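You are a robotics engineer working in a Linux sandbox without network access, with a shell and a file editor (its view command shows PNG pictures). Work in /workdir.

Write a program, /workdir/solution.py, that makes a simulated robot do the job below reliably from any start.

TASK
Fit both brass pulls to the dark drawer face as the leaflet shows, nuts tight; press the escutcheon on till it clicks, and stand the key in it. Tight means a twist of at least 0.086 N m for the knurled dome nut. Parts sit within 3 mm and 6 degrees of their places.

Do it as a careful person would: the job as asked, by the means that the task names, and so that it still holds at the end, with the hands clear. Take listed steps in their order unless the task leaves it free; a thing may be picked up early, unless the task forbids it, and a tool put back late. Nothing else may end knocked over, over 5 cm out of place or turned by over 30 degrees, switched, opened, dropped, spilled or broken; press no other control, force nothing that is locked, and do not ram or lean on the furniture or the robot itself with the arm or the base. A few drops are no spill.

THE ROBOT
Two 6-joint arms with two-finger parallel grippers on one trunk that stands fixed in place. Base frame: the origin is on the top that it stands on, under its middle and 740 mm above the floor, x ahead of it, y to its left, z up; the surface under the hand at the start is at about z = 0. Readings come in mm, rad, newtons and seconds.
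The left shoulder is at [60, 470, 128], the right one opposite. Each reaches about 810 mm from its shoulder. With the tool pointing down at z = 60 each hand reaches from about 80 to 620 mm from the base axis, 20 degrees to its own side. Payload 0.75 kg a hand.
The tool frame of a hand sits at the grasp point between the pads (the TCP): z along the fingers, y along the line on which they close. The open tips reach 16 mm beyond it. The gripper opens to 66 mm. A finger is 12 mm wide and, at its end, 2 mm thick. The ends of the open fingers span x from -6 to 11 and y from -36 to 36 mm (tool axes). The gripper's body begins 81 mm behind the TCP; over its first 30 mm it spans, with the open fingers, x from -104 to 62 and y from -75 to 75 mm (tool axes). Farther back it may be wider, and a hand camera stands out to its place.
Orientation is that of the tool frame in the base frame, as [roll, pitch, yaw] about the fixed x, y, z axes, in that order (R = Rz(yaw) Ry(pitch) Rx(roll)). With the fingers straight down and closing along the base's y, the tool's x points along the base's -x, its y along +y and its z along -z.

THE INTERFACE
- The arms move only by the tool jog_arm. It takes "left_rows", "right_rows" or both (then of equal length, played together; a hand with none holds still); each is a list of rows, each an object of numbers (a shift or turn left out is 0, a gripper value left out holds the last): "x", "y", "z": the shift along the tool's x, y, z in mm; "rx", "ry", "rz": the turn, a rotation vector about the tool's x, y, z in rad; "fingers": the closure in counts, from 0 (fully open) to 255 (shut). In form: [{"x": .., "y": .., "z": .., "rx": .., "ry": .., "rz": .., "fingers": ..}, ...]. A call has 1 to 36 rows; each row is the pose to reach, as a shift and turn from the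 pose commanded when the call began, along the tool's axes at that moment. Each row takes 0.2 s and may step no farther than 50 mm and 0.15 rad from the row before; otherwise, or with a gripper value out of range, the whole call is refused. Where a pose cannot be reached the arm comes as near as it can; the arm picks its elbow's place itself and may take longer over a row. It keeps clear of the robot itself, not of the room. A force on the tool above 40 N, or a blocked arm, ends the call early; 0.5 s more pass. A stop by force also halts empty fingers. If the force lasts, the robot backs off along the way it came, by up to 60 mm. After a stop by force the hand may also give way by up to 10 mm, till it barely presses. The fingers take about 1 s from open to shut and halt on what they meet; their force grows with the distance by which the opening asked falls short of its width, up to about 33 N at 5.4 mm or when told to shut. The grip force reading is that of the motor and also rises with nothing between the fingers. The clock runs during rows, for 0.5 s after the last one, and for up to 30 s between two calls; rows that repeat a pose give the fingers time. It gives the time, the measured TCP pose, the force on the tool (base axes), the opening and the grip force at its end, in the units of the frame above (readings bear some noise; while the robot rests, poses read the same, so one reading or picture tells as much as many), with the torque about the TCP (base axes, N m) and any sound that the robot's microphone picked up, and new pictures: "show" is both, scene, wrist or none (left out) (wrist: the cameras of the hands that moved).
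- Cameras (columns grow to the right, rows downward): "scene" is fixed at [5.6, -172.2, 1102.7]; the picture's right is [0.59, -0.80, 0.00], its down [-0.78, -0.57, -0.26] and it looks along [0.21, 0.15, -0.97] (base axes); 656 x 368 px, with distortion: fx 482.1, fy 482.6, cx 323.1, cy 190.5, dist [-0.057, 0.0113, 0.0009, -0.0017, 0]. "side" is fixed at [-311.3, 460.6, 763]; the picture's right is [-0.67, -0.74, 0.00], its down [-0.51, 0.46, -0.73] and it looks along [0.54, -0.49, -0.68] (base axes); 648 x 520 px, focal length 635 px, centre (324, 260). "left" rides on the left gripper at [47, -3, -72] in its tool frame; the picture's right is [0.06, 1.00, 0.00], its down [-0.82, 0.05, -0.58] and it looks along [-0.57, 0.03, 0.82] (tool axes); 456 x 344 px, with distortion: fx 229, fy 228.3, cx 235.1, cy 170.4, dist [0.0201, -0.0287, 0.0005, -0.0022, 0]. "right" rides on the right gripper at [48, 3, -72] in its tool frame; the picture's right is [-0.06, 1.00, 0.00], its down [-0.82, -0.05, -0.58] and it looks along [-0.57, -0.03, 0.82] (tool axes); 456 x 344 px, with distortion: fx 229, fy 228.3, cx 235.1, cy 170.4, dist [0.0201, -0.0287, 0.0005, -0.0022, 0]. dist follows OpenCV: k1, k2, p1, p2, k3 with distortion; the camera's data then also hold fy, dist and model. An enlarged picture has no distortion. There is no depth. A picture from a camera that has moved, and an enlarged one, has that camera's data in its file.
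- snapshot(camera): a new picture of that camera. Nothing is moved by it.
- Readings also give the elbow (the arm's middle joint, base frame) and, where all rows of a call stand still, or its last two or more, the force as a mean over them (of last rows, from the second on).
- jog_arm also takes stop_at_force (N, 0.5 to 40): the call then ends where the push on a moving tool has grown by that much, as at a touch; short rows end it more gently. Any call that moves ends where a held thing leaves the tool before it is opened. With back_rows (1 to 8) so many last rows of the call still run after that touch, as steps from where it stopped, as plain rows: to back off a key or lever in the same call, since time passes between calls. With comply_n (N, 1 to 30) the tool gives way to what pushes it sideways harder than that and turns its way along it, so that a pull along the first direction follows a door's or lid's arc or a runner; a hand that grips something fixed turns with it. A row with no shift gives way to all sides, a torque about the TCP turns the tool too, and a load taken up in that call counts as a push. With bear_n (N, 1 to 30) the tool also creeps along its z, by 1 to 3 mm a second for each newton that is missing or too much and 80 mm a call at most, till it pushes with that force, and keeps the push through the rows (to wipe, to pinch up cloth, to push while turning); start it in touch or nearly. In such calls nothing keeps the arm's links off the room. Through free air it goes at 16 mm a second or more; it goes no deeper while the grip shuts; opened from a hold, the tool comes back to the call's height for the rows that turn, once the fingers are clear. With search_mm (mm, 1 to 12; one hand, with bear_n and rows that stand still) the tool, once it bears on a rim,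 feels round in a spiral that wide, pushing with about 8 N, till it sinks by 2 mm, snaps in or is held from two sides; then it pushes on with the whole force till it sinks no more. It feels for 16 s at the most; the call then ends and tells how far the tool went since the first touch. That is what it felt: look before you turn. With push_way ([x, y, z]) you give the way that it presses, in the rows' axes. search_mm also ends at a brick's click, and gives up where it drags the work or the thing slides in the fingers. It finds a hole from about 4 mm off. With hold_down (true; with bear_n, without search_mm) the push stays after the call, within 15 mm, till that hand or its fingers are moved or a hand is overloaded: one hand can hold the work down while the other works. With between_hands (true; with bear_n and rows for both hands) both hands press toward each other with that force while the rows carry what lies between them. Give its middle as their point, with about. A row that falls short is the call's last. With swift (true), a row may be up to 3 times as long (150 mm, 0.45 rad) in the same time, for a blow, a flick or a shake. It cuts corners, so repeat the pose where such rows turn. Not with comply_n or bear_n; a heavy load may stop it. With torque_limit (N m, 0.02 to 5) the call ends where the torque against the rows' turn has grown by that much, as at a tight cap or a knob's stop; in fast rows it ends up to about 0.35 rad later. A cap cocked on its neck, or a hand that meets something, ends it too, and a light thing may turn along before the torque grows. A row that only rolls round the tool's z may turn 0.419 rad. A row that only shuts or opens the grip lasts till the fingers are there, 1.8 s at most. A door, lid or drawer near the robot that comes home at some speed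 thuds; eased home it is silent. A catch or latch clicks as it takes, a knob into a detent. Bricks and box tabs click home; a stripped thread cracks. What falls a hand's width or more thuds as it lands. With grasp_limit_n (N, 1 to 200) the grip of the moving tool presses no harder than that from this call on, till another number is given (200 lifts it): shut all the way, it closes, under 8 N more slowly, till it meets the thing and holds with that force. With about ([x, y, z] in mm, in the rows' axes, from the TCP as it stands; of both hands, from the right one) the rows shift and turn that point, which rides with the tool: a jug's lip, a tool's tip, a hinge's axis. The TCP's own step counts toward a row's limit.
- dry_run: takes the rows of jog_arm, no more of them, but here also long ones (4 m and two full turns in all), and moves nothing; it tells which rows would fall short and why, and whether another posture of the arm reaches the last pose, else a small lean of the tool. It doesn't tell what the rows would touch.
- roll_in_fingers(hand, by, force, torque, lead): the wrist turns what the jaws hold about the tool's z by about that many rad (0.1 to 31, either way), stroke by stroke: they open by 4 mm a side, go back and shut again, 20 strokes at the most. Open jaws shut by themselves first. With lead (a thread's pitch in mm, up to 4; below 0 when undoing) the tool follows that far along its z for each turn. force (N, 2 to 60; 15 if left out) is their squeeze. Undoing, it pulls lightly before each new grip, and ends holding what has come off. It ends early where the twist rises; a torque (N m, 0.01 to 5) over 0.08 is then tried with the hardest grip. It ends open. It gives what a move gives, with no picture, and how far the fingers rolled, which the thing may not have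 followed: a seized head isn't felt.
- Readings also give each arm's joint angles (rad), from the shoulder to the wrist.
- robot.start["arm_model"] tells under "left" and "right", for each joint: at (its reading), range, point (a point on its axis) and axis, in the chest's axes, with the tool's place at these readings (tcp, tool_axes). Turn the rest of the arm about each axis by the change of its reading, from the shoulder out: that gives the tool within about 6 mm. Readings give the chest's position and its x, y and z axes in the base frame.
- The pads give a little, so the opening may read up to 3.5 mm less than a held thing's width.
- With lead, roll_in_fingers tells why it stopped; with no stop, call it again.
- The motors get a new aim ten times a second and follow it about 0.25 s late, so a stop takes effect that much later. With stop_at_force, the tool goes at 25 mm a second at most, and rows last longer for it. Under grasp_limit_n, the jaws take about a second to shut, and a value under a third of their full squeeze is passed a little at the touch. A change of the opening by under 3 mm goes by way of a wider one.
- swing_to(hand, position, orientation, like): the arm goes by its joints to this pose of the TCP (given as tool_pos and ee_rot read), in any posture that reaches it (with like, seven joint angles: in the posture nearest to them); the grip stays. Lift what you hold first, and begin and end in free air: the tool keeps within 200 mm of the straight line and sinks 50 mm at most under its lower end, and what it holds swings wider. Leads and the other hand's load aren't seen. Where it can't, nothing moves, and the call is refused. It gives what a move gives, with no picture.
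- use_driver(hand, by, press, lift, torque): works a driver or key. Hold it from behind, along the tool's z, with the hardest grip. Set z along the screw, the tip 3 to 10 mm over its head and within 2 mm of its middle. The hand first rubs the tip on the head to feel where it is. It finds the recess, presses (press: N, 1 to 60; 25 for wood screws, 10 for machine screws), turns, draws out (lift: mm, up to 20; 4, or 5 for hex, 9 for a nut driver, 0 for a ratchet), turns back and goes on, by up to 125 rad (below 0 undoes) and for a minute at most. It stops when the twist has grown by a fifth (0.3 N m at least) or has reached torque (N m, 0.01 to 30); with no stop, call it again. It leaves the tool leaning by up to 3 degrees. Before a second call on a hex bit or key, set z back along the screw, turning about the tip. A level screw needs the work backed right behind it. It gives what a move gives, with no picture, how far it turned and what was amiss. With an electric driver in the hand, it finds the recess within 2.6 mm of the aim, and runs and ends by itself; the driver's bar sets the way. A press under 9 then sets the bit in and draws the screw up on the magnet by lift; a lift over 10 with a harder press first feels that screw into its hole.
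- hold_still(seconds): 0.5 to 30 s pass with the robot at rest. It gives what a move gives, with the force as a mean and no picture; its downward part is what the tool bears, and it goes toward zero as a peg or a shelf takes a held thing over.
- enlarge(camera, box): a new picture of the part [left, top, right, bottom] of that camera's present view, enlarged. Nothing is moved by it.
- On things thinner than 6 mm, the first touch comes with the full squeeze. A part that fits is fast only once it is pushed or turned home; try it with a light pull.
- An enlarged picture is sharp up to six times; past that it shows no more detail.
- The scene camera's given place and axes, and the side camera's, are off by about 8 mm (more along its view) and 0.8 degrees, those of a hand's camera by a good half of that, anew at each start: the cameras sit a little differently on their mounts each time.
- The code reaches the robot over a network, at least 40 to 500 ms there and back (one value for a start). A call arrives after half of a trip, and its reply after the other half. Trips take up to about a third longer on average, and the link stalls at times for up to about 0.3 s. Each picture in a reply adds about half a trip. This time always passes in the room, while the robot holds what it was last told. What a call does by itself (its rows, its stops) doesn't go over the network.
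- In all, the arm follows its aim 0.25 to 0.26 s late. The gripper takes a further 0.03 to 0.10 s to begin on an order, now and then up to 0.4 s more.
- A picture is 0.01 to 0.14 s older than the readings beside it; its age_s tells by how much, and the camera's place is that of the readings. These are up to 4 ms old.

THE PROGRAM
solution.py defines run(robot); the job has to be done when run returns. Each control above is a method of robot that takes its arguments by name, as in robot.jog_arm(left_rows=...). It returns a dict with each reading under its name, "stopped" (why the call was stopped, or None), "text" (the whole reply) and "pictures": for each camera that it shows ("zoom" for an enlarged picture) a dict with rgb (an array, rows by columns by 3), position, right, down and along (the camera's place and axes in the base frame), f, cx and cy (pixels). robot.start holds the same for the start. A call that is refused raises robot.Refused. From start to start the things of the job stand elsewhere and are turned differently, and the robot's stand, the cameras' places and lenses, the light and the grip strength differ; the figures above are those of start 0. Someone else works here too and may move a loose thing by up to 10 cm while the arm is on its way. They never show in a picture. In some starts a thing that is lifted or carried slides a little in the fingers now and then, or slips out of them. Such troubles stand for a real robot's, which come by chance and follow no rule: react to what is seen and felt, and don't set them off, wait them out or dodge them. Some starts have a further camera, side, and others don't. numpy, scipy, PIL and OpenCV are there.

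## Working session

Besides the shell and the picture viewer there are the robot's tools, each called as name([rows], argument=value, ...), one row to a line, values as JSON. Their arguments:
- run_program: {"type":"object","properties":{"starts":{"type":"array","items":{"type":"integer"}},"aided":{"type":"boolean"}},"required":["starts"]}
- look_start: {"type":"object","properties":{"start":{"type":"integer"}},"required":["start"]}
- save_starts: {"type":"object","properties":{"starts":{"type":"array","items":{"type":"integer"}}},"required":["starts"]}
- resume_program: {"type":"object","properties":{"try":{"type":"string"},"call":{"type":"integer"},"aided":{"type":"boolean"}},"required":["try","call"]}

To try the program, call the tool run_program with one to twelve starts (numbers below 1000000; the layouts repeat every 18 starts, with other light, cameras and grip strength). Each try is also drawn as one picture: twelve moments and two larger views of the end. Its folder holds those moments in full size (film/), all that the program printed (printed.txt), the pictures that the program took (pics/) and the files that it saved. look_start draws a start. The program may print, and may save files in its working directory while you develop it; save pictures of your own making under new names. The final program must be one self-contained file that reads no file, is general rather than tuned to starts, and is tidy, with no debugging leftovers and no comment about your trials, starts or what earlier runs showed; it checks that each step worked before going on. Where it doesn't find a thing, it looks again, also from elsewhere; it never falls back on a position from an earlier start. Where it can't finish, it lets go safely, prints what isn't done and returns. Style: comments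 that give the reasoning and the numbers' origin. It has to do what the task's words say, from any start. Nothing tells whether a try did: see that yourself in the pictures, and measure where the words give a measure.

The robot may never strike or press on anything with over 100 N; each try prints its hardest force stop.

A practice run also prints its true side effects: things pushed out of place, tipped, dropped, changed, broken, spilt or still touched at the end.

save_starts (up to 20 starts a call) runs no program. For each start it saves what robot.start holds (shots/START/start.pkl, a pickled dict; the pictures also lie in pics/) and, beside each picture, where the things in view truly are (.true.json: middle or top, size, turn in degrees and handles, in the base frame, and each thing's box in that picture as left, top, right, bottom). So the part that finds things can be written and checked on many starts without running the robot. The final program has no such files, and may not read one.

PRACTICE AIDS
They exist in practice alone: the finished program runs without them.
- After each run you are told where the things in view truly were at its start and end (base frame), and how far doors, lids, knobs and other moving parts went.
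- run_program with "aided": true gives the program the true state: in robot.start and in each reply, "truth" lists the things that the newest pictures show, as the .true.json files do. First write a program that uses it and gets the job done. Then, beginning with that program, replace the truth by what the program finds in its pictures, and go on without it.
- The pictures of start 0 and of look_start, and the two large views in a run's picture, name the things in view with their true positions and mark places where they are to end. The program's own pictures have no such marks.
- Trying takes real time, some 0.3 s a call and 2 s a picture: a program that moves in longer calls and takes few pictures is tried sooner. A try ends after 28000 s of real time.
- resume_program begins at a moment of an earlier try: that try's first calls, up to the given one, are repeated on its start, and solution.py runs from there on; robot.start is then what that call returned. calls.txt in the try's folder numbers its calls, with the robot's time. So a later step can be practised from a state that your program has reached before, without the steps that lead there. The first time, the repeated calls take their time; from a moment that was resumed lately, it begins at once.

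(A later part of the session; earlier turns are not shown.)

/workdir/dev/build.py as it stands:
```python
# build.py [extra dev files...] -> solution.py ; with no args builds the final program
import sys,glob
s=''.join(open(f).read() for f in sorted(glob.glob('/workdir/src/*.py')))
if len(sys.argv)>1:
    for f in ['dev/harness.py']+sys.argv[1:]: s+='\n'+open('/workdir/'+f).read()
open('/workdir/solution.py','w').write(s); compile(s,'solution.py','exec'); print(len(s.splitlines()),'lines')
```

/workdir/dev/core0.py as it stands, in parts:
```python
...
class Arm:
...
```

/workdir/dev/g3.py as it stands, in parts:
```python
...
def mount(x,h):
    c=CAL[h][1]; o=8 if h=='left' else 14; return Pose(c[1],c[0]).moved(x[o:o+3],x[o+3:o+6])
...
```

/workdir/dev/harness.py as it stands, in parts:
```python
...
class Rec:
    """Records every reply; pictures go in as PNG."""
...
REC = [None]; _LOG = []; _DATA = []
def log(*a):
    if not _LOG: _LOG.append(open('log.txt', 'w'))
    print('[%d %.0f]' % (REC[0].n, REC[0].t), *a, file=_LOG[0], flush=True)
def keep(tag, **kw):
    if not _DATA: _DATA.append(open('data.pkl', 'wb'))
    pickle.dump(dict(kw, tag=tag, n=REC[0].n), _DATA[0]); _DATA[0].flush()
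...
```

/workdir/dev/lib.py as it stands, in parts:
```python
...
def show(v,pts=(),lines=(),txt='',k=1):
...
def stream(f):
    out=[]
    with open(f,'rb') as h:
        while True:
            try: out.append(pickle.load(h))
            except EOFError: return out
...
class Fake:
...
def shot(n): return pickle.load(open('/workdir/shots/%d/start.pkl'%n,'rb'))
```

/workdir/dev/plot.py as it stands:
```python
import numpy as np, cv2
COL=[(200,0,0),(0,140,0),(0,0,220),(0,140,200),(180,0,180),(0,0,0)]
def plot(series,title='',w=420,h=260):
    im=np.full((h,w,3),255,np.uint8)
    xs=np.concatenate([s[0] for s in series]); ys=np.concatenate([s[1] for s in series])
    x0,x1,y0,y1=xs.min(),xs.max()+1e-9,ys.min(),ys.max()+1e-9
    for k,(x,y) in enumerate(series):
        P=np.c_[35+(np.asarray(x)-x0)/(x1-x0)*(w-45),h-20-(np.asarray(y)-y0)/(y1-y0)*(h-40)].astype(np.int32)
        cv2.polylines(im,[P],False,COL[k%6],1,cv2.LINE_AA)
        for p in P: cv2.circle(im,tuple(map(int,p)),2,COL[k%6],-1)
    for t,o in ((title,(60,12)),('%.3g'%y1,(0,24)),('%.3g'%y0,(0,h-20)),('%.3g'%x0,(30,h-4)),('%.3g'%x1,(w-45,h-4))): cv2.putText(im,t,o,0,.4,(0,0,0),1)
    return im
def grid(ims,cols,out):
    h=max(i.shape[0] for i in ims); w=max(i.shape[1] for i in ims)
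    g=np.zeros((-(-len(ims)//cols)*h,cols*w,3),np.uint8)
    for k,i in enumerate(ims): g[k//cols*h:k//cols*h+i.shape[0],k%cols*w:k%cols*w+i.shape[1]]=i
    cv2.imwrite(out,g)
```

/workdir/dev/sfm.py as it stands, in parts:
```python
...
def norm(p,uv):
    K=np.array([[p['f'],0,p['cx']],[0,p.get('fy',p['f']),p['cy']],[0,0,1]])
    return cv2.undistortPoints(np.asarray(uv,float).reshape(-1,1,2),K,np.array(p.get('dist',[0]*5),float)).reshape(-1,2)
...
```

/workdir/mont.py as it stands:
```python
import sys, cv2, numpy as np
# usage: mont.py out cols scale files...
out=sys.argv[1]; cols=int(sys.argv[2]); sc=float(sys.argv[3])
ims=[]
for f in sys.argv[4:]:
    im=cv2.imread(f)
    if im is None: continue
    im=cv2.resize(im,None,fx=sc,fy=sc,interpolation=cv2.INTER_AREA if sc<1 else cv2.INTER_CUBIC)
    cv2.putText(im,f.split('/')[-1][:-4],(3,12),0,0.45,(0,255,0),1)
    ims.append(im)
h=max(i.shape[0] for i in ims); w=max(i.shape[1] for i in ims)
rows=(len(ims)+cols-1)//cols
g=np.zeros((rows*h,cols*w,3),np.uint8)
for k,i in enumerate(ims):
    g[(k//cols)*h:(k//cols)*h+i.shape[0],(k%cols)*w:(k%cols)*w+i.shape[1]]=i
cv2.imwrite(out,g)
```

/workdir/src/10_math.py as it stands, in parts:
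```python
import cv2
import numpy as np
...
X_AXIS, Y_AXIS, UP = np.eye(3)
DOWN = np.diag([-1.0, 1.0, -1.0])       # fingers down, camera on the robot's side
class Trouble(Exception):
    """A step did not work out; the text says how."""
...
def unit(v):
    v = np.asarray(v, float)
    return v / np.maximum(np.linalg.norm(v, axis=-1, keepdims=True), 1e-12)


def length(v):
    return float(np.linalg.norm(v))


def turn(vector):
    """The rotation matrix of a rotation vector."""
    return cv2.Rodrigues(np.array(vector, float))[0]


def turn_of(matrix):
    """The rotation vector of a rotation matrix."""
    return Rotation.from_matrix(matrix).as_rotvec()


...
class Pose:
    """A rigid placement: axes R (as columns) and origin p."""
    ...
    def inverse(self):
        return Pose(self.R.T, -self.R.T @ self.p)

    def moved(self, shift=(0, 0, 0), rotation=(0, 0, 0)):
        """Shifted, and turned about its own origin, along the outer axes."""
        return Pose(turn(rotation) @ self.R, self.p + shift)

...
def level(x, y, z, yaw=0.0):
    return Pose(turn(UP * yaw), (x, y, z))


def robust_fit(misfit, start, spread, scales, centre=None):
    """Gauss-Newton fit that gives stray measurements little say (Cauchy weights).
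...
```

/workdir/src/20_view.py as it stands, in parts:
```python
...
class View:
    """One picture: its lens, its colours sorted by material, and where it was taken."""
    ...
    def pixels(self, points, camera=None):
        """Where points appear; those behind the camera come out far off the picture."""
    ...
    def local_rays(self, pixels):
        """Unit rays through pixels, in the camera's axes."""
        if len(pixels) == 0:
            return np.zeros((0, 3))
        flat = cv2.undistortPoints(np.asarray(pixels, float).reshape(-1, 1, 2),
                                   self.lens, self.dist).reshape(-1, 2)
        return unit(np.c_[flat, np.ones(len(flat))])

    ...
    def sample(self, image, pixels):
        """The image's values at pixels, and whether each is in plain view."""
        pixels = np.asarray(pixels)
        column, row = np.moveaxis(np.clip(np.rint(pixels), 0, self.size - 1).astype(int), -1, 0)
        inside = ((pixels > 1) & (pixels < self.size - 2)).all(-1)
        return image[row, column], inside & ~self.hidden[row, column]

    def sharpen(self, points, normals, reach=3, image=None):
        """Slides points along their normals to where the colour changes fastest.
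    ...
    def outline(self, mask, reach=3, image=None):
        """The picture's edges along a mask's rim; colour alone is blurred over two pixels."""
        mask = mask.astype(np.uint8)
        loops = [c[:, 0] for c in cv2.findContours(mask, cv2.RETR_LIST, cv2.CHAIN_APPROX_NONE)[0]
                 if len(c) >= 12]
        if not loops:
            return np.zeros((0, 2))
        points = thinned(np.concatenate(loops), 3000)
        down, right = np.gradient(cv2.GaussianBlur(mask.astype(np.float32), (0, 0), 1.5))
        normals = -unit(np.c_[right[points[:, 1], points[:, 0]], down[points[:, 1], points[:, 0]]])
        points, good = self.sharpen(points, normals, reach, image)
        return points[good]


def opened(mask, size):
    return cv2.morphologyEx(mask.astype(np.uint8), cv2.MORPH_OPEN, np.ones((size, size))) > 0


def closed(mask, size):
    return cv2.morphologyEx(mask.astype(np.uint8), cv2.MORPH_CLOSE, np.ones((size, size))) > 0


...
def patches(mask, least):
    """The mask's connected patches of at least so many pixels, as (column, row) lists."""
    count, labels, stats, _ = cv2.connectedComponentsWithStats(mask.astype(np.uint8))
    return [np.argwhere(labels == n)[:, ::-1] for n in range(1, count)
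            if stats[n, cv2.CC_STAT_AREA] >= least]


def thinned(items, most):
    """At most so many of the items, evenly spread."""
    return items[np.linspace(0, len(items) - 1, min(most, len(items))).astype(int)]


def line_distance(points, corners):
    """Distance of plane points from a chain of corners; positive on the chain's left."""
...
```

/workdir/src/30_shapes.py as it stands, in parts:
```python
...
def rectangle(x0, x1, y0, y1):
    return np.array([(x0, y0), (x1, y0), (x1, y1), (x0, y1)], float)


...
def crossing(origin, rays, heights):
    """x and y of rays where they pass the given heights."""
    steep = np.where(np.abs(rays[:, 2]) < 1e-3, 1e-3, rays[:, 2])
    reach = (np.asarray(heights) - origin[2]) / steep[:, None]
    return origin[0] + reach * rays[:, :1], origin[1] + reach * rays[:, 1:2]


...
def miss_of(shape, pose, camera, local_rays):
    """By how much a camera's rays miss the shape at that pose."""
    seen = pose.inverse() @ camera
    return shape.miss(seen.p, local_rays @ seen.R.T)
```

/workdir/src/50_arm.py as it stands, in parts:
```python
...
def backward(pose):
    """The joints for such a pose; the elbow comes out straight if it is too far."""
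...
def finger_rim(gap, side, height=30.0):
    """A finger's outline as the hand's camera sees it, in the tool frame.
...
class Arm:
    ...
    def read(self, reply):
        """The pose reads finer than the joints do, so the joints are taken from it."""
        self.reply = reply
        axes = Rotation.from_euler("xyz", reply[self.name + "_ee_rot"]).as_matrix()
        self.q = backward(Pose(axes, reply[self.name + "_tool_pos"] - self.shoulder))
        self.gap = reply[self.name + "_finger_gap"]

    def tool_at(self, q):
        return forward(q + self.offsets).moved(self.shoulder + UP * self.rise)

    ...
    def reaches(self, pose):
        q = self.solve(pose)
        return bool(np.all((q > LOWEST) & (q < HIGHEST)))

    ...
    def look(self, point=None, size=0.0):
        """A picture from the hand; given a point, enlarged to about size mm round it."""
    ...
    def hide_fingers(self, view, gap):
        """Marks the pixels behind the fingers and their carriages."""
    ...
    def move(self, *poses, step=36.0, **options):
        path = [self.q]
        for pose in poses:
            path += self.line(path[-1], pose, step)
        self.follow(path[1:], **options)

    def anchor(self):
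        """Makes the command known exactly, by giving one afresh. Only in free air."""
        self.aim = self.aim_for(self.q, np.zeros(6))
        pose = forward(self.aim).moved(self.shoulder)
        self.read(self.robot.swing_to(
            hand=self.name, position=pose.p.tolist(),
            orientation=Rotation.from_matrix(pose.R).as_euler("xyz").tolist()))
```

View /workdir/v/a.png

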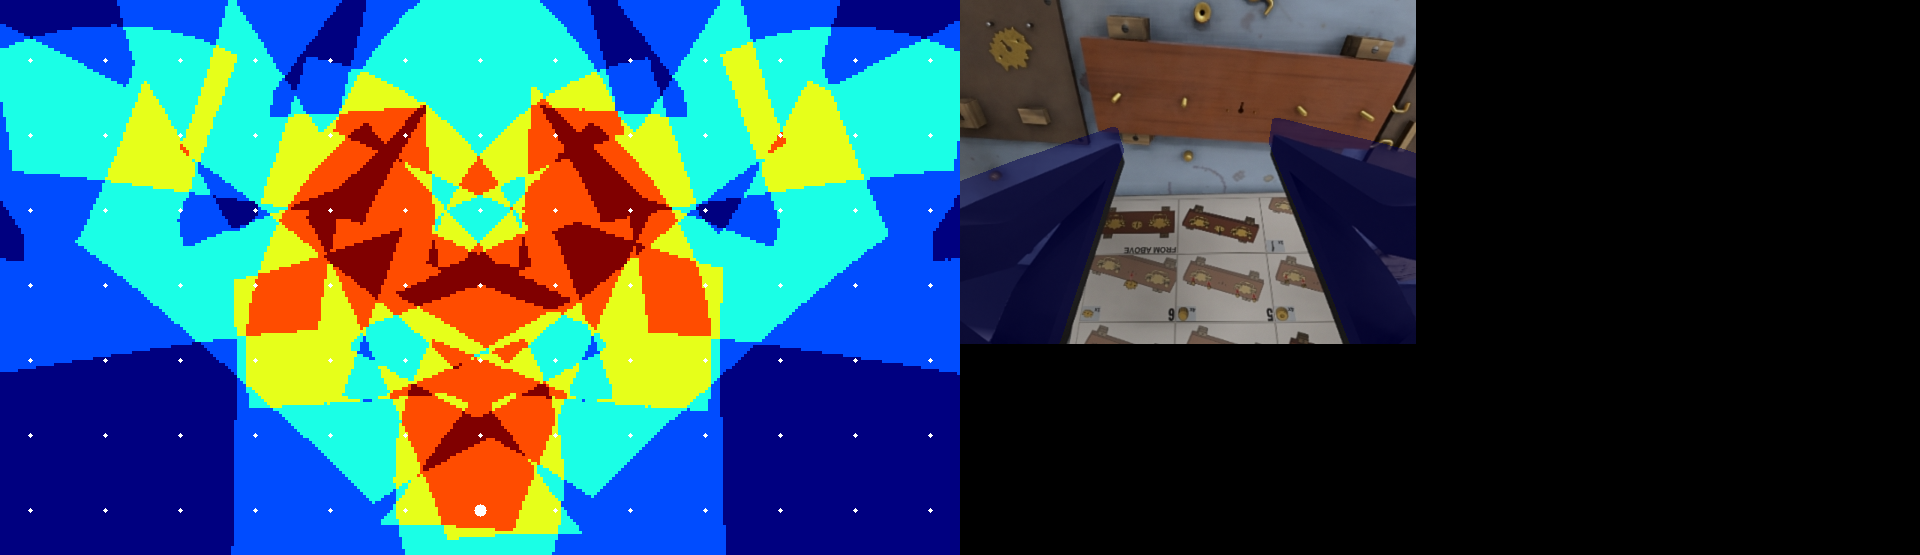

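```bash
cd /workdir && sed -i 's/^L=\[.*/L=[(-5,190,260,16),(75,180,260,16),(100,310,240,12),(60,320,240,12),(15,330,240,12),(8,460,210,10),(40,470,210,10),(70,450,210,10)]/' dev/t1.py && python dev/t1.py | tail -8
cat > src/60_calibration.py <<'EOF'


# ---------------------------------------------------------------- calibration
# The hand truly lies several degrees from where it is read, because each joint's zero
# and the camera's mount are a little off. Those errors stay the same during the job, so
# they are fitted once: the mount to the fingers' outline, the rest to the drawer face.

def finger_edges(views):
    """Outline of the open fingers. They are all that stays dark in every picture."""
    light = np.max([view.light for view in views], axis=0)
    bare = copy.copy(views[0])
    bare.hidden = np.zeros_like(bare.hidden)
    dark = opened(light < 0.52 * np.median(light[:100]), 3)
    return bare.outline(dark, image=light)


def finger_misfit(arm, edges, mount):
    """Pixels by which the edges near the tips miss the fingers' known outline."""
    right = edges[:, 0] > arm.whole.lens[0, 2]
    rims = [arm.whole.pixels(finger_rim(WIDEST, side), mount) for side in (-1, 1)]
    return np.where(right, line_distance(edges, rims[1]), line_distance(edges, rims[0]))


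def fit_mount(arm, views):
    """Sets the camera's mount from the fingers alone; gives the edges that it used."""
    edges = finger_edges(views)
    tips = arm.whole.pixels([(3, -WIDEST / 2, TIPS), (3, WIDEST / 2, TIPS)], arm.mount)
    edges = edges[np.linalg.norm(edges[:, None] - tips, axis=2).min(1) < 55]
    if len(edges) < 100:
        raise Trouble(f"the {arm.name} camera does not show its fingers")
    x, _ = robust_fit(lambda x: finger_misfit(arm, edges, arm.mount.moved(x[:3], x[3:])),
                      np.zeros(6), [6] * 3 + [0.012] * 3, [20, 12, 8, 5, 3, 2, 1, 1, 0.5, 0.5])
    arm.mount = arm.mount.moved(x[:3], x[3:])
    for view in views:
        view.camera = arm.tool_at(view.joints) @ arm.mount
        arm.hide_fingers(view, WIDEST)
    return edges


def face_patch(view):
    """The drawer face's pixels. Its drawings on the leaflet are far smaller."""
    mask = np.zeros(view.red.shape, np.uint8)
    for patch in patches(opened(view.red & ~view.hidden, 3), 900):
        ground = view.ground(patch, FACE_HEIGHT)
        depth = (ground - view.camera.p) @ view.camera.R[:, 2]
        area = np.sum(depth ** 3) / view.lens[0, 0] ** 2 / (view.camera.p[2] - FACE_HEIGHT)
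        if area > 7000 and np.median(ground[:, 0]) < 450:
            cv2.fillConvexPoly(mask, cv2.convexHull(np.int32(patch)), 1)
    return mask > 0


def rough_face(views):
    """The drawer face's pose to within a few centimetres."""
    points = [view.ground(np.argwhere(face_patch(view))[::20, ::-1], FACE_HEIGHT) for view in views]
    if sum(map(len, points)) < 200:
        raise Trouble("the drawer face is not in view")
    cells = np.unique(np.concatenate(points)[:, :2] // 8, axis=0) * 8 + 4
    along = np.linalg.eigh(np.cov(cells.T))[1][:, 1]
    along *= -np.sign(along[1])
    return level(*cells.mean(0), FACE_HEIGHT, np.arctan2(along[1], along[0]))


def face_edges(view, face, reach):
    """Pixels on those top edges of the face that stand out against what lies below."""
    corners = rectangle(-FACE_HALF[0], FACE_HALF[0], -FACE_HALF[1], FACE_HALF[1])
    eye, found = face.inverse()(view.camera.p)[:2], []
    for a, b in zip(corners, np.roll(corners, -1, 0)):
        outward = unit((b[1] - a[1], a[0] - b[0]))
        if (eye - a) @ outward > -5:
            continue
        flat = np.linspace(a, b, int(length(b - a) / 4))[1:-1]
        here, ahead = (view.pixels(face(np.c_[p, np.zeros(len(p))])) for p in (flat, flat + unit(b - a)))
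        normals = unit(ahead - here)[:, ::-1] * (-1, 1)
        inner, plain = view.sample(view.red, here - (reach + 2) * normals)
        points, good = view.sharpen(here[inner & plain], normals[inner & plain], reach)
        found.append(points[good])
    return np.concatenate(found) if found else np.zeros((0, 2))


def face_miss(face, camera, rays):
    seen = face.inverse() @ camera
    beyond = np.abs(np.concatenate(crossing(seen.p, rays @ seen.R.T, [0.0]), axis=1)) - FACE_HALF
    return beyond.max(1)


def calibrate(arms, views, fingers, face, rounds):
    """Fits joint offsets, mounts and the face's pose to the arms' views; gives the pose.

    rounds lists how far, in pixels, edges are sought from where they are expected;
    with None the face's whole coloured patch is used."""
    spread = np.r_[[30, 30, 0.1, 4], ([0.03] * 3 + [0.06, 0.03, 0.03] + [3] * 3 + [0.012] * 3) * 2]
    mounts = [arm.mount for arm in arms]
    x = np.r_[face.p[:2], face.yaw, arms[0].rise, *(np.r_[arm.offsets, np.zeros(6)] for arm in arms)]
    centre = np.r_[x[:3], np.zeros(25)]

    def apply(x):
        for n, arm in enumerate(arms):
            own = x[4 + 12 * n:16 + 12 * n]
            arm.rise, arm.offsets, arm.mount = x[3], own[:6], mounts[n].moved(own[6:9], own[9:])
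        return level(x[0], x[1], FACE_HEIGHT, x[2])

    def sights(view, face, reach):
        """(rays, stud or None for the face's edge) for what a view shows."""
        if reach is None:
            return [(view.local_rays(thinned(view.outline(face_patch(view), 1), 60)), None)]
        found = [(view.local_rays(face_edges(view, face, reach)), None)]
        for stud in (face.moved(face.R @ at) for at in STUDS):
            if length(stud.p - view.camera.p) < 300:
                rays = view.local_rays(view.brass_edges)
                found.append((thinned(rays[np.abs(miss_of(STUD, stud, view.camera, rays)) < reach / 2], 40), stud))
        return [(rays, stud and face.inverse()(stud.p)) for rays, stud in found]

    def arm_misfit(n, face):
        arm, misses = arms[n], []
        for view, seen in zip(views[arm], shown[n]):
            camera = arm.tool_at(view.joints) @ arm.mount
            for rays, stud in seen:
                miss = (face_miss(face, camera, rays) if stud is None
                        else miss_of(STUD, Pose(p=face(stud)), camera, rays))
                # As an angle, in pixels, so that far views count for less.
                misses.append(miss * 229 * np.abs(rays @ camera.R[2]) / (camera.p[2] - FACE_HEIGHT))
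        return np.concatenate(misses + [finger_misfit(arm, fingers[arm], arm.mount)])

    def misfit(x):
        face = apply(x)
        keys = [x[:4].tobytes() + x[4 + 12 * n:16 + 12 * n].tobytes() for n in range(2)]
        for n, key in enumerate(keys):
            if (n, key) not in known:
                known[n, key] = arm_misfit(n, face)
        return np.concatenate([known[n, key] for n, key in enumerate(keys)])

    for reach in rounds:
        known = {}
        shown = [[[s for s in sights(view, face, reach) if len(s[0])] for view in views[arm]] for arm in arms]
        scales = [20, 12, 8, 5, 3, 2] if reach is None else [reach / 2, reach / 4, reach / 8]
        x, misses = robust_fit(misfit, x, spread, scales, centre)
        face = apply(x)
        for arm in arms:
            for view in views[arm]:
                view.camera = arm.tool_at(view.joints) @ arm.mount
    return face, float(np.median(np.abs(misses)))
EOF
sed -i 's/^import cv2/import copy\nfrom functools import cached_property\n\nimport cv2/' src/10_math.py
python - <<'EOF'
s=open('/workdir/src/20_view.py').read()
s=s.replace('''        return points[good]

''','''        return points[good]

    @cached_property
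    def brass_edges(self):
        zoom = self.lens[0, 0] / 229
        return self.outline(closed(self.brass, 3 if zoom < 3 else 5), 2 if zoom < 2 else 3)

''',1)
open('/workdir/src/20_view.py','w').write(s)
EOF
cat > dev/x1.py <<'EOF'
SURVEY=[(-5,190,260,16),(75,180,260,16),(100,310,240,12),(60,320,240,12),(15,330,240,12),(8,460,210,10),(40,470,210,10),(70,450,210,10)]
def polar(a,hd,r,z,t):
    P=turn(UP*-a.side*np.radians(hd)); return Pose(P@turn(Y_AXIS*np.radians(t))@DOWN,a.shoulder*[1,1,0]+P@[r,0,z])
def sight(arm,P,dist,yaw,tilt,off=0.26):
    R=turn(UP*yaw)@turn(Y_AXIS*tilt)@DOWN
    return Pose(R,P-R@(arm.mount.p+dist*np.array([-np.sin(off),0,np.cos(off)])))
def run(robot):
    robot=REC[0]=Rec(robot)
    arms=[Arm(robot,n) for n in('left','right')]; views={a:[] for a in arms}; fingers={}
    for a in arms: a.anchor(); a.move(polar(a,*SURVEY[0]))
    for a in arms:
        for s in SURVEY:
            a.move(polar(a,*s)); views[a].append(a.look()); keep('view',arm=a.name,q=a.q,what='survey')
        a.move(polar(a,*SURVEY[0]))
        fingers[a]=fit_mount(a,views[a])
    face=rough_face(views[arms[0]]+views[arms[1]]); log(face.p,face.yaw)
    face,err=calibrate(arms,views,fingers,face,[None]); log(face.p,face.yaw,err,[a.offsets*57.3 for a in arms])
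    for a in arms:
        a.move(polar(a,50,330,240,12))
        P=face((-a.side*104,0,10))
        rng=np.random.default_rng(1)
        for yaw,tilt,dist in [(0,.25,200),(0,-.3,170),(.8,0,200),(1.57,.25,260),(1.57,-.25,170),(2.4,0,200),(1.57,0,170),(0,0,170),(-.8,.1,260),(-1.57,.2,190),(-1.57,-.25,240),(0,.1,280)]:
            p=sight(a,P,dist,-a.side*yaw,tilt)
            if not a.reaches(p): log('skip',a.name,yaw,tilt,dist); continue
            a.move(p); views[a].append(a.look()); keep('view',arm=a.name,q=a.q,what='face')
            a.look(P,130); keep('view',arm=a.name,q=a.q,what='zoom')
        a.move(polar(a,50,330,240,12),polar(a,*SURVEY[0]))
    face,err=calibrate(arms,views,fingers,face,[None,6,4,3,2]); log(face.p,face.yaw,err,[a.offsets*57.3 for a in arms])
EOF
python dev/build.py dev/x1.py
```

```text
True [ 249.58 -486.46  260.  ] [-0.09 -0.37  1.87 -0.    1.93  0.  ]
True [ 106.89 -296.03  260.  ] [ 1.31 -0.41  1.89  0.    1.93  0.  ]
True [   6.47 -164.61  240.  ] [ 1.75 -0.03  1.58  0.    1.8   0.  ]
True [ 220.3  -192.77  240.  ] [1.05 0.01 1.54 0.   1.81 0.  ]
True [ 379.06 -384.49  240.  ] [0.26 0.04 1.5  0.   1.81 0.  ]
True [ 515.82 -405.88  210.  ] [ 0.14  0.51  0.91 -0.    1.9   0.  ]
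True [ 420.34 -167.79  210.  ] [0.7  0.56 0.82 0.   1.93 0.  ]
True [214.21 -47.04 210.  ] [1.22 0.46 0.99 0.   1.87 0.  ]
775 lines
```

View /workdir/v/a.png

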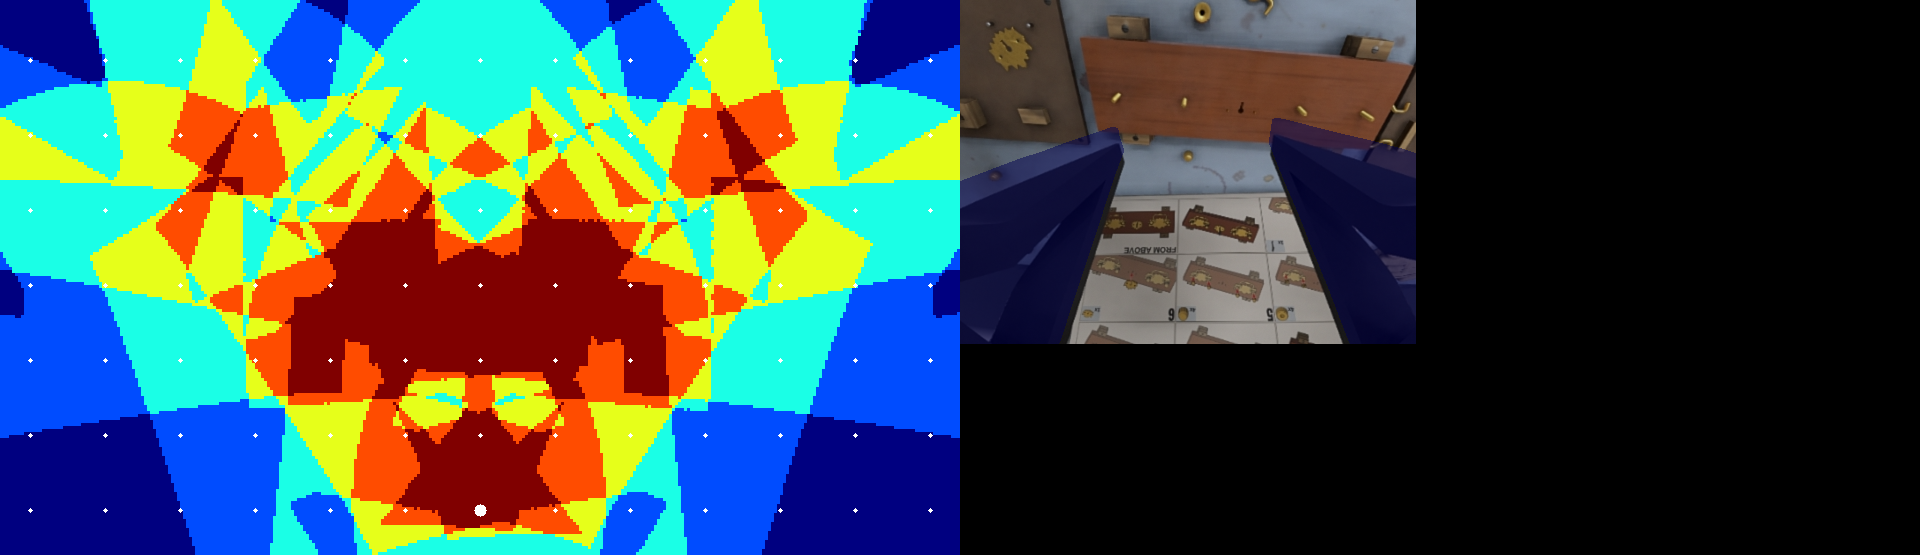

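```bash
cd /workdir && cat > dev/t2.py <<'EOF'
exec(open('dev/lib.py').read()); import time
n=int(sys.argv[1]); st=shot(n)
L=[p for p in pickle.load(open('runs/004_start%d/log.pkl'%n,'rb')) if p['tag']=='cal']
arms=[Arm(Fake(st),h) for h in('left','right')]; views={}; fingers={}
for a in arms:
    views[a]=[]
    for p in [p for p in L if p['hand']==a.name][::3]:
        q=backward(Pose(p['R'],p['p']-a.shoulder)); v=View(p,a.tool_at(q)@a.mount,q); a.hide_fingers(v,66); views[a].append(v)
    fingers[a]=fit_mount(a,views[a]); print(a.mount.p,turn_of(a.mount.R)*57.3,len(fingers[a]),np.median(np.abs(finger_misfit(a,fingers[a],a.mount))))
face=rough_face(views[arms[0]]+views[arms[1]]); print(face.p,face.yaw)
for rounds in ([None],[None,6,4,3,2]):
    t=time.time(); face,err=calibrate(arms,views,fingers,face,rounds); print(face.p,face.yaw,err,time.time()-t)
    for a in arms: print(a.offsets*57.3,a.rise,a.mount.p,turn_of(a.mount.R)*57.3)
ims=[]
for a in arms:
  for v in [v for v in views[a] if face_patch(v).sum()>4000][:3]:
    ims.append(show(v,[face_edges(v,face,2),fingers[a][::3]],[v.pixels(face(s+np.array([[0,0,0],[0,0,20]]))) for s in STUDS]))
grid(ims,3,'v/a.png')
EOF
python dev/t2.py 0; python -c "
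import numpy as np
print(np.degrees([-0.01333, -0.01804, 0.00183, 0.04238, 0.0003, 0.00117]),np.degrees([-0.49528, -0.47269, 1.46376]),np.degrees([-0.01455, -0.01305, 0.00074, 0.0326, 0.00941, 0.01198]),np.degrees([-0.47111, -0.4963, 1.58177]))"
```

```text
[ 47.51  -4.91 -68.17] [-28.19 -26.59  83.41] 217 0.06455240146201122
[ 46.91   4.57 -65.03] [-26.69 -28.43  90.4 ] 201 0.0722830351027947
[318.62 -78.5   38.  ] -1.5549066633757012
[ 314.6  -101.25   38.  ] -1.5701247479959173 0.40821172666649075 0.9809012413024902
[ 0.75  0.12 -0.89 -2.75  0.68  0.56] 2.491201317717041 [ 48.05  -5.   -67.89] [-28.58 -26.88  83.35]
[-0.62 -0.06  0.25  1.73  0.34  0.9 ] 2.491201317717041 [ 47.25   4.3  -64.84] [-27.07 -28.51  90.39]
[315.18 -99.59  38.  ] -1.5698141656742866 0.2150978723221229 8.800662517547607
[ 0.93 -0.79  0.52 -2.72 -0.38  0.62] 1.220348783116479 [ 47.88  -5.02 -67.96] [-28.46 -26.78  83.33]
[-0.71  0.18 -0.46  1.91  0.74  1.06] 1.220348783116479 [ 47.19   4.18 -64.9 ] [-27.05 -28.4   90.35]
[-0.76375274 -1.03361586  0.10485128  2.42819514  0.01718873  0.06703606] [-28.37745368 -27.08314202  83.86727022] [-0.83365359 -0.74770992  0.04239888  1.86784241  0.53915329  0.68640344] [-26.99261469 -28.43589537  90.62874516]
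```

View /workdir/v/a.png

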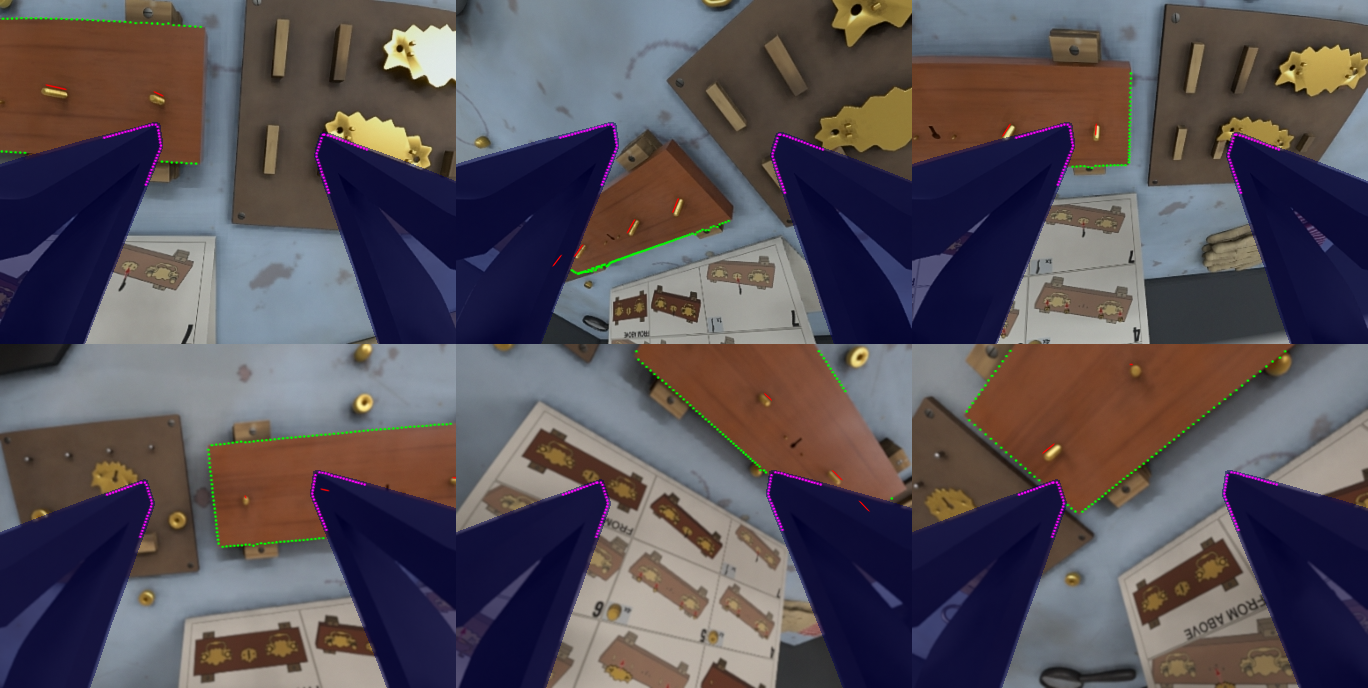

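run_program(starts=[0,10,16,7])

```text
start 0: the program ran to its end; ended at 139 s after 102 calls; force stops 0; side effects: none; picture: runs/008_start0/film.png
truly, at the start (base frame, mm): brass backplate middle [264.0, 273.0, 22.0], turned -91.0 degrees; brass bail middle [182.0, 193.0, 3.0], turned 118.0 degrees; brass backplate middle [344.0, 230.0, 22.0], turned -106.0 degrees; brass bail middle [193.0, 348.0, 3.0], turned 79.0 degrees; brass pivot collar middle [232.0, -111.0, 6.0], turned 123.0 degrees; brass pivot collar middle [338.0, -319.0, 15.0], turned -172.0 degrees; brass pivot collar middle [433.0, -373.0, 6.0], turned 175.0 degrees; brass pivot collar middle [321.0, -469.0, 15.0], turned -122.0 degrees; steel drawer key middle [363.0, -456.0, 41.0], turned -90.0 degrees; knurled dome nut middle [379.0, -87.0, 7.0], turned -153.0 degrees; knurled dome nut middle [181.0, -108.0, 7.0], turned -96.0 degrees; knurled dome nut middle [119.0, -166.0, 7.0], turned 129.0 degrees; knurled dome nut middle [197.0, -527.0, 7.0], turned -42.0 degrees; brass escutcheon middle [289.0, -384.0, 10.0], turned -112.0 degrees; brasses leaflet middle [553.0, -115.0, 133.0], turned -87.0 degrees; work gloves middle [598.0, 349.0, 13.0], turned -70.0 degrees
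truly, at the end (base frame, mm): brass backplate middle [264.0, 273.0, 22.0], turned -91.0 degrees; brass bail middle [182.0, 193.0, 3.0], turned 118.0 degrees; brass backplate middle [344.0, 230.0, 22.0], turned -106.0 degrees; brass bail middle [193.0, 348.0, 3.0], turned 79.0 degrees; brass pivot collar middle [232.0, -111.0, 6.0], turned 123.0 degrees; brass pivot collar middle [338.0, -319.0, 15.0], turned -172.0 degrees; brass pivot collar middle [433.0, -373.0, 6.0], turned 175.0 degrees; brass pivot collar middle [321.0, -469.0, 15.0], turned -122.0 degrees; steel drawer key middle [363.0, -456.0, 41.0], turned -90.0 degrees; knurled dome nut middle [181.0, -108.0, 7.0], turned -96.0 degrees; knurled dome nut middle [119.0, -166.0, 7.0], turned 129.0 degrees; knurled dome nut middle [197.0, -527.0, 7.0], turned -42.0 degrees; brass escutcheon middle [289.0, -384.0, 10.0], turned -112.0 degrees

start 10: the program ran to its end; ended at 163 s after 114 calls; force stops 0; side effects: none; picture: runs/008_start10/film.png
truly, at the start (base frame, mm): brass backplate middle [269.0, 370.0, 22.0], turned -91.0 degrees; brass bail middle [179.0, 64.0, 3.0], turned 169.0 degrees; brass backplate middle [354.0, 371.0, 22.0], turned -83.0 degrees; brass bail middle [182.0, 300.0, 3.0], turned 129.0 degrees; brass pivot collar middle [401.0, -268.0, 15.0], turned -77.0 degrees; brass pivot collar middle [232.0, -3.0, 6.0], turned 178.0 degrees; brass pivot collar middle [431.0, -185.0, 6.0], turned -69.0 degrees; brass pivot collar middle [72.0, -205.0, 6.0], turned 0.0 degrees; steel drawer key middle [363.0, -356.0, 41.0], turned -90.0 degrees; knurled dome nut middle [124.0, -292.0, 7.0], turned 80.0 degrees; knurled dome nut middle [132.0, -19.0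, 7.0], turned -41.0 degrees; knurled dome nut middle [381.0, -32.0, 7.0], turned 122.0 degrees; knurled dome nut middle [354.0, -463.0, 7.0], turned 69.0 degrees; brass escutcheon middle [296.0, -280.0, 10.0], turned -125.0 degrees; brasses leaflet middle [579.0, 60.0, 133.0], turned -91.0 degrees
truly, at the end (base frame, mm): brass backplate middle [269.0, 370.0, 22.0], turned -91.0 degrees; brass bail middle [179.0, 64.0, 3.0], turned 169.0 degrees; brass backplate middle [354.0, 371.0, 22.0], turned -83.0 degrees; brass bail middle [182.0, 300.0, 3.0], turned 129.0 degrees; brass pivot collar middle [401.0, -268.0, 15.0], turned -77.0 degrees; brass pivot collar middle [232.0, -3.0, 6.0], turned 178.0 degrees; brass pivot collar middle [431.0, -185.0, 6.0], turned -69.0 degrees; brass pivot collar middle [72.0, -205.0, 6.0], turned 0.0 degrees; steel drawer key middle [363.0, -356.0, 41.0], turned -90.0 degrees; knurled dome nut middle [124.0, -292.0, 7.0], turned 80.0 degrees; knurled dome nut middle [132.0, -19.0, 7.0], turned -41.0 degrees; knurled dome nut middle [381.0, -32.0, 7.0], turned 122.0 degrees; knurled dome nut middle [354.0, -463.0, 7.0], turned 69.0 degrees; brass escutcheon middle [296.0, -280.0, 10.0], turned -125.0 degrees; work gloves middle [598.0, 449.0, 13.0], turned -70.0 degrees; magnifying glass middle [630.0, -460.0, 9.0], turned -115.0 degrees

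start 16: the program crashed; ended at 34 s after 24 calls; force stops 0; side effects: none; picture: runs/008_start16/film.png
truly, at the start (base frame, mm): brass backplate middle [222.0, 485.0, 22.0], turned -90.0 degrees; brass bail middle [353.0, 346.0, 16.0], turned -155.0 degrees; brass backplate middle [321.0, 482.0, 21.0], turned -97.0 degrees; brass bail middle [137.0, 310.0, 3.0], turned 100.0 degrees; brass pivot collar middle [313.0, -377.0, 6.0], turned -100.0 degrees; brass pivot collar middle [148.0, 58.0, 6.0], turned 179.0 degrees; brass pivot collar middle [271.0, -331.0, 6.0], turned 68.0 degrees; brass pivot collar middle [112.0, -205.0, 6.0], turned -139.0 degrees; steel drawer key middle [313.0, -256.0, 41.0], turned -90.0 degrees; knurled dome nut middle [93.0, 64.0, 7.0], turned 149.0 degrees; knurled dome nut middle [167.0, 16.0, 7.0], turned 44.0 degrees; knurled dome nut middle [143.0, -158.0, 7.0], turned -7.0 degrees; knurled dome nut middle [389.0, -27.0, 7.0], turned 69.0 degrees; brass escutcheon middle [247.0, -168.0, 10.0], turned -75.0 degrees; magnifying glass middle [580.0, -360.0, 9.0], turned -115.0 degrees; brasses leaflet middle [532.0, 151.0, 133.0], turned -89.0 degrees
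truly, at the end (base frame, mm): brass backplate middle [222.0, 485.0, 22.0], turned -90.0 degrees; brass bail middle [353.0, 346.0, 16.0], turned -155.0 degrees; brass backplate middle [321.0, 482.0, 21.0], turned -97.0 degrees; brass bail middle [137.0, 310.0, 3.0], turned 100.0 degrees; brass pivot collar middle [313.0, -377.0, 6.0], turned -100.0 degrees; brass pivot collar middle [148.0, 58.0, 6.0], turned 179.0 degrees; brass pivot collar middle [271.0, -331.0, 6.0], turned 68.0 degrees; brass pivot collar middle [112.0, -205.0, 6.0], turned -139.0 degrees; steel drawer key middle [313.0, -256.0, 41.0], turned -90.0 degrees; knurled dome nut middle [93.0, 64.0, 7.0], turned 149.0 degrees; knurled dome nut middle [167.0, 16.0, 7.0], turned 44.0 degrees; knurled dome nut middle [143.0, -158.0, 7.0], turned -7.0 degrees; knurled dome nut middle [389.0, -27.0, 7.0], turned 69.0 degrees; brass escutcheon middle [247.0, -168.0, 10.0], turned -75.0 degrees; work gloves middle [548.0, 549.0, 13.0], turned -70.0 degrees
Traceback (most recent call last):
  File "solution.py", line 760, in run
    a.move(polar(a,*s)); views[a].append(a.look()); keep('view',arm=a.name,q=a.q,what='survey')
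    ~~~~~~^^^^^^^^^^^^^
  File "solution.py", line 563, in move
    self.follow(path[1:], **options)
    ~~~~~~~~~~~^^^^^^^^^^^^^^^^^^^^^
  File "solution.py", line 744, in _follow_logged
    try: _follow(s, path, **kw)
         ~~~~~~~^^^^^^^^^^^^^^^
  File "solution.py", line 539, in follow
    self.send(aims[1:] + aims[-1:] * rest, **options)
    ~~~~~~~~~^^^^^^^^^^^^^^^^^^^^^^^^^^^^^^^^^^^^^^^^
  File "solution.py", line 522, in send
    raise Trouble(f"the {self.name} arm stopped: {self.reply['stopped']}")
<run_path>.Trouble: the right arm stopped: stopped in row 9 (right hand): the arm was blocked (upper arm on something outside); the commanded pose is now the measured one

start 7: the program ran to its end; ended at 158 s after 102 calls; force stops 0; side effects: none; picture: runs/008_start7/film.png
truly, at the start (base frame, mm): brass backplate middle [272.0, 285.0, 22.0], turned -90.0 degrees; brass bail middle [168.0, 32.0, 3.0], turned 64.0 degrees; brass backplate middle [369.0, 271.0, 21.0], turned -85.0 degrees; brass bail middle [190.0, 286.0, 7.0], turned -6.0 degrees; brass pivot collar middle [391.0, -99.0, 6.0], turned 159.0 degrees; brass pivot collar middle [213.0, -170.0, 6.0], turned -93.0 degrees; brass pivot collar middle [294.0, -368.0, 15.0], turned -99.0 degrees; brass pivot collar middle [315.0, -428.0, 15.0], turned 178.0 degrees; steel drawer key middle [363.0, -456.0, 41.0], turned -90.0 degrees; knurled dome nut middle [37.0, -330.0, 7.0], turned 2.0 degrees; knurled dome nut middle [195.0, -277.0, 7.0], turned -77.0 degrees; knurled dome nut middle [541.0, -407.0, 7.0], turned 40.0 degrees; knurled dome nut middle [475.0, -457.0, 7.0], turned 104.0 degrees; brass escutcheon middle [362.0, -350.0, 20.0], turned -95.0 degrees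; brasses leaflet middle [563.0, -97.0, 133.0], turned -83.0 degrees
truly, at the end (base frame, mm): brass backplate middle [272.0, 285.0, 22.0], turned -90.0 degrees; brass bail middle [168.0, 32.0, 3.0], turned 64.0 degrees; brass backplate middle [369.0, 271.0, 21.0], turned -85.0 degrees; brass bail middle [190.0, 286.0, 7.0], turned -6.0 degrees; brass pivot collar middle [391.0, -99.0, 6.0], turned 159.0 degrees; brass pivot collar middle [213.0, -170.0, 6.0], turned -93.0 degrees; brass pivot collar middle [294.0, -368.0, 15.0], turned -99.0 degrees; brass pivot collar middle [315.0, -428.0, 15.0], turned 178.0 degrees; steel drawer key middle [363.0, -456.0, 41.0], turned -90.0 degrees; knurled dome nut middle [37.0, -330.0, 7.0], turned 2.0 degrees; knurled dome nut middle [195.0, -277.0, 7.0], turned -77.0 degrees; knurled dome nut middle [541.0, -407.0, 7.0], turned 40.0 degrees; knurled dome nut middle [475.0, -457.0, 7.0], turned 104.0 degrees; brass escutcheon middle [362.0, -350.0, 20.0], turned -95.0 degrees; magnifying glass middle [630.0, -560.0, 9.0], turned -115.0 degrees
```

```bash
cd /workdir && cat > dev/t3.py <<'EOF'
exec(open('dev/lib.py').read())
R=stream('runs/008_start16/rec.pkl')
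for n,kw,r in R[-4:]:
    print(n,len(kw.get('right_rows',[])),r.get('right_joint angles'),r.get('right_elbow'),r.get('right_tool_pos'),r.get('right_contact_force'))
print(R[-1][2]['text'][:600])
D=stream('runs/008_start16/data.pkl'); d=D[-1]; print(d['q0'],d['path'])
EOF
python dev/t3.py; ls runs/008_start16/film; python mont.py v/a.png 2 1 shots/16/pics/000_s*.png runs/008_start16/film/*11*.png
```

```text
jog_arm 0 [-0.089, -0.377, 0.0, 1.871, -0.003, 1.927, -0.005] [4.1, -466.3, 429.7] [248.5, -487.7, 259.7] [1.4, -0.5, -0.4]
jog_arm 2 [-0.089, -0.377, 0.0, 1.871, -0.002, 1.927, -0.005] [4.1, -466.3, 429.7] [248.2, -487.3, 259.7] [1.3, -1.0, 1.2]
snapshot 0 None None None None
jog_arm 15 [0.522, -0.527, 0.0, 1.983, -0.005, 1.969, -0.016] [-24.7, -521.1, 420.1] [184.6, -399.5, 260.1] [-1.0, -0.9, -2.3]
time_s: 34.4
left_tool_pos: [250.0, 486.8, 261.9]
left_ee_rot: [3.138, -0.269, -3.054]
left_contact_force: [1.5, 0.3, 1.1]
left_torque: [-0.03, 0.07, 0.0]
left_finger_gap: 65.7
left_gripper_force: 0.0
left_joint angles: [-0.086, -0.377, 0.0, 1.862, -0.003, 1.925, 0.0]
left_elbow: [4.3, 464.3, 430.4]
right_tool_pos: [184.6, -399.5, 260.1]
right_ee_rot: [-3.14, -0.281, -2.606]
right_contact_force: [-1.0, -0.9, -2.3]
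right_torque: [-0.02, -0.02, -0.02]
right_finger_gap: 66.0
right_gripper_force: 0.0
right_joint angles: [0.522, -0.527, 0.0, 1.983, -0.005, 1.969, -0.016]
right_elbow: [-24.7, -521.1
[-0.09 -0.38  1.87 -0.    1.93 -0.  ] [[-0.01 -0.41  1.9  -0.01  1.93 -0.03]
 [ 0.17 -0.47  1.95 -0.01  1.95 -0.05]
 [ 0.37 -0.52  1.98 -0.01  1.96 -0.04]
 [ 0.59 -0.54  1.99 -0.    1.97 -0.02]
 [ 0.82 -0.53  1.98  0.    1.97  0.01]
 [ 1.04 -0.49  1.96  0.01  1.95  0.03]
 [ 1.23 -0.44  1.92  0.    1.94  0.02]
 [ 1.31 -0.41  1.89  0.    1.93  0.  ]]
00_0s.png
01_6s.png
02_6s.png
03_14s.png
04_14s.png
05_19s.png
06_19s.png
07_24s.png
08_24s.png
09_31s.png
10_31s.png
11_34s.png
```

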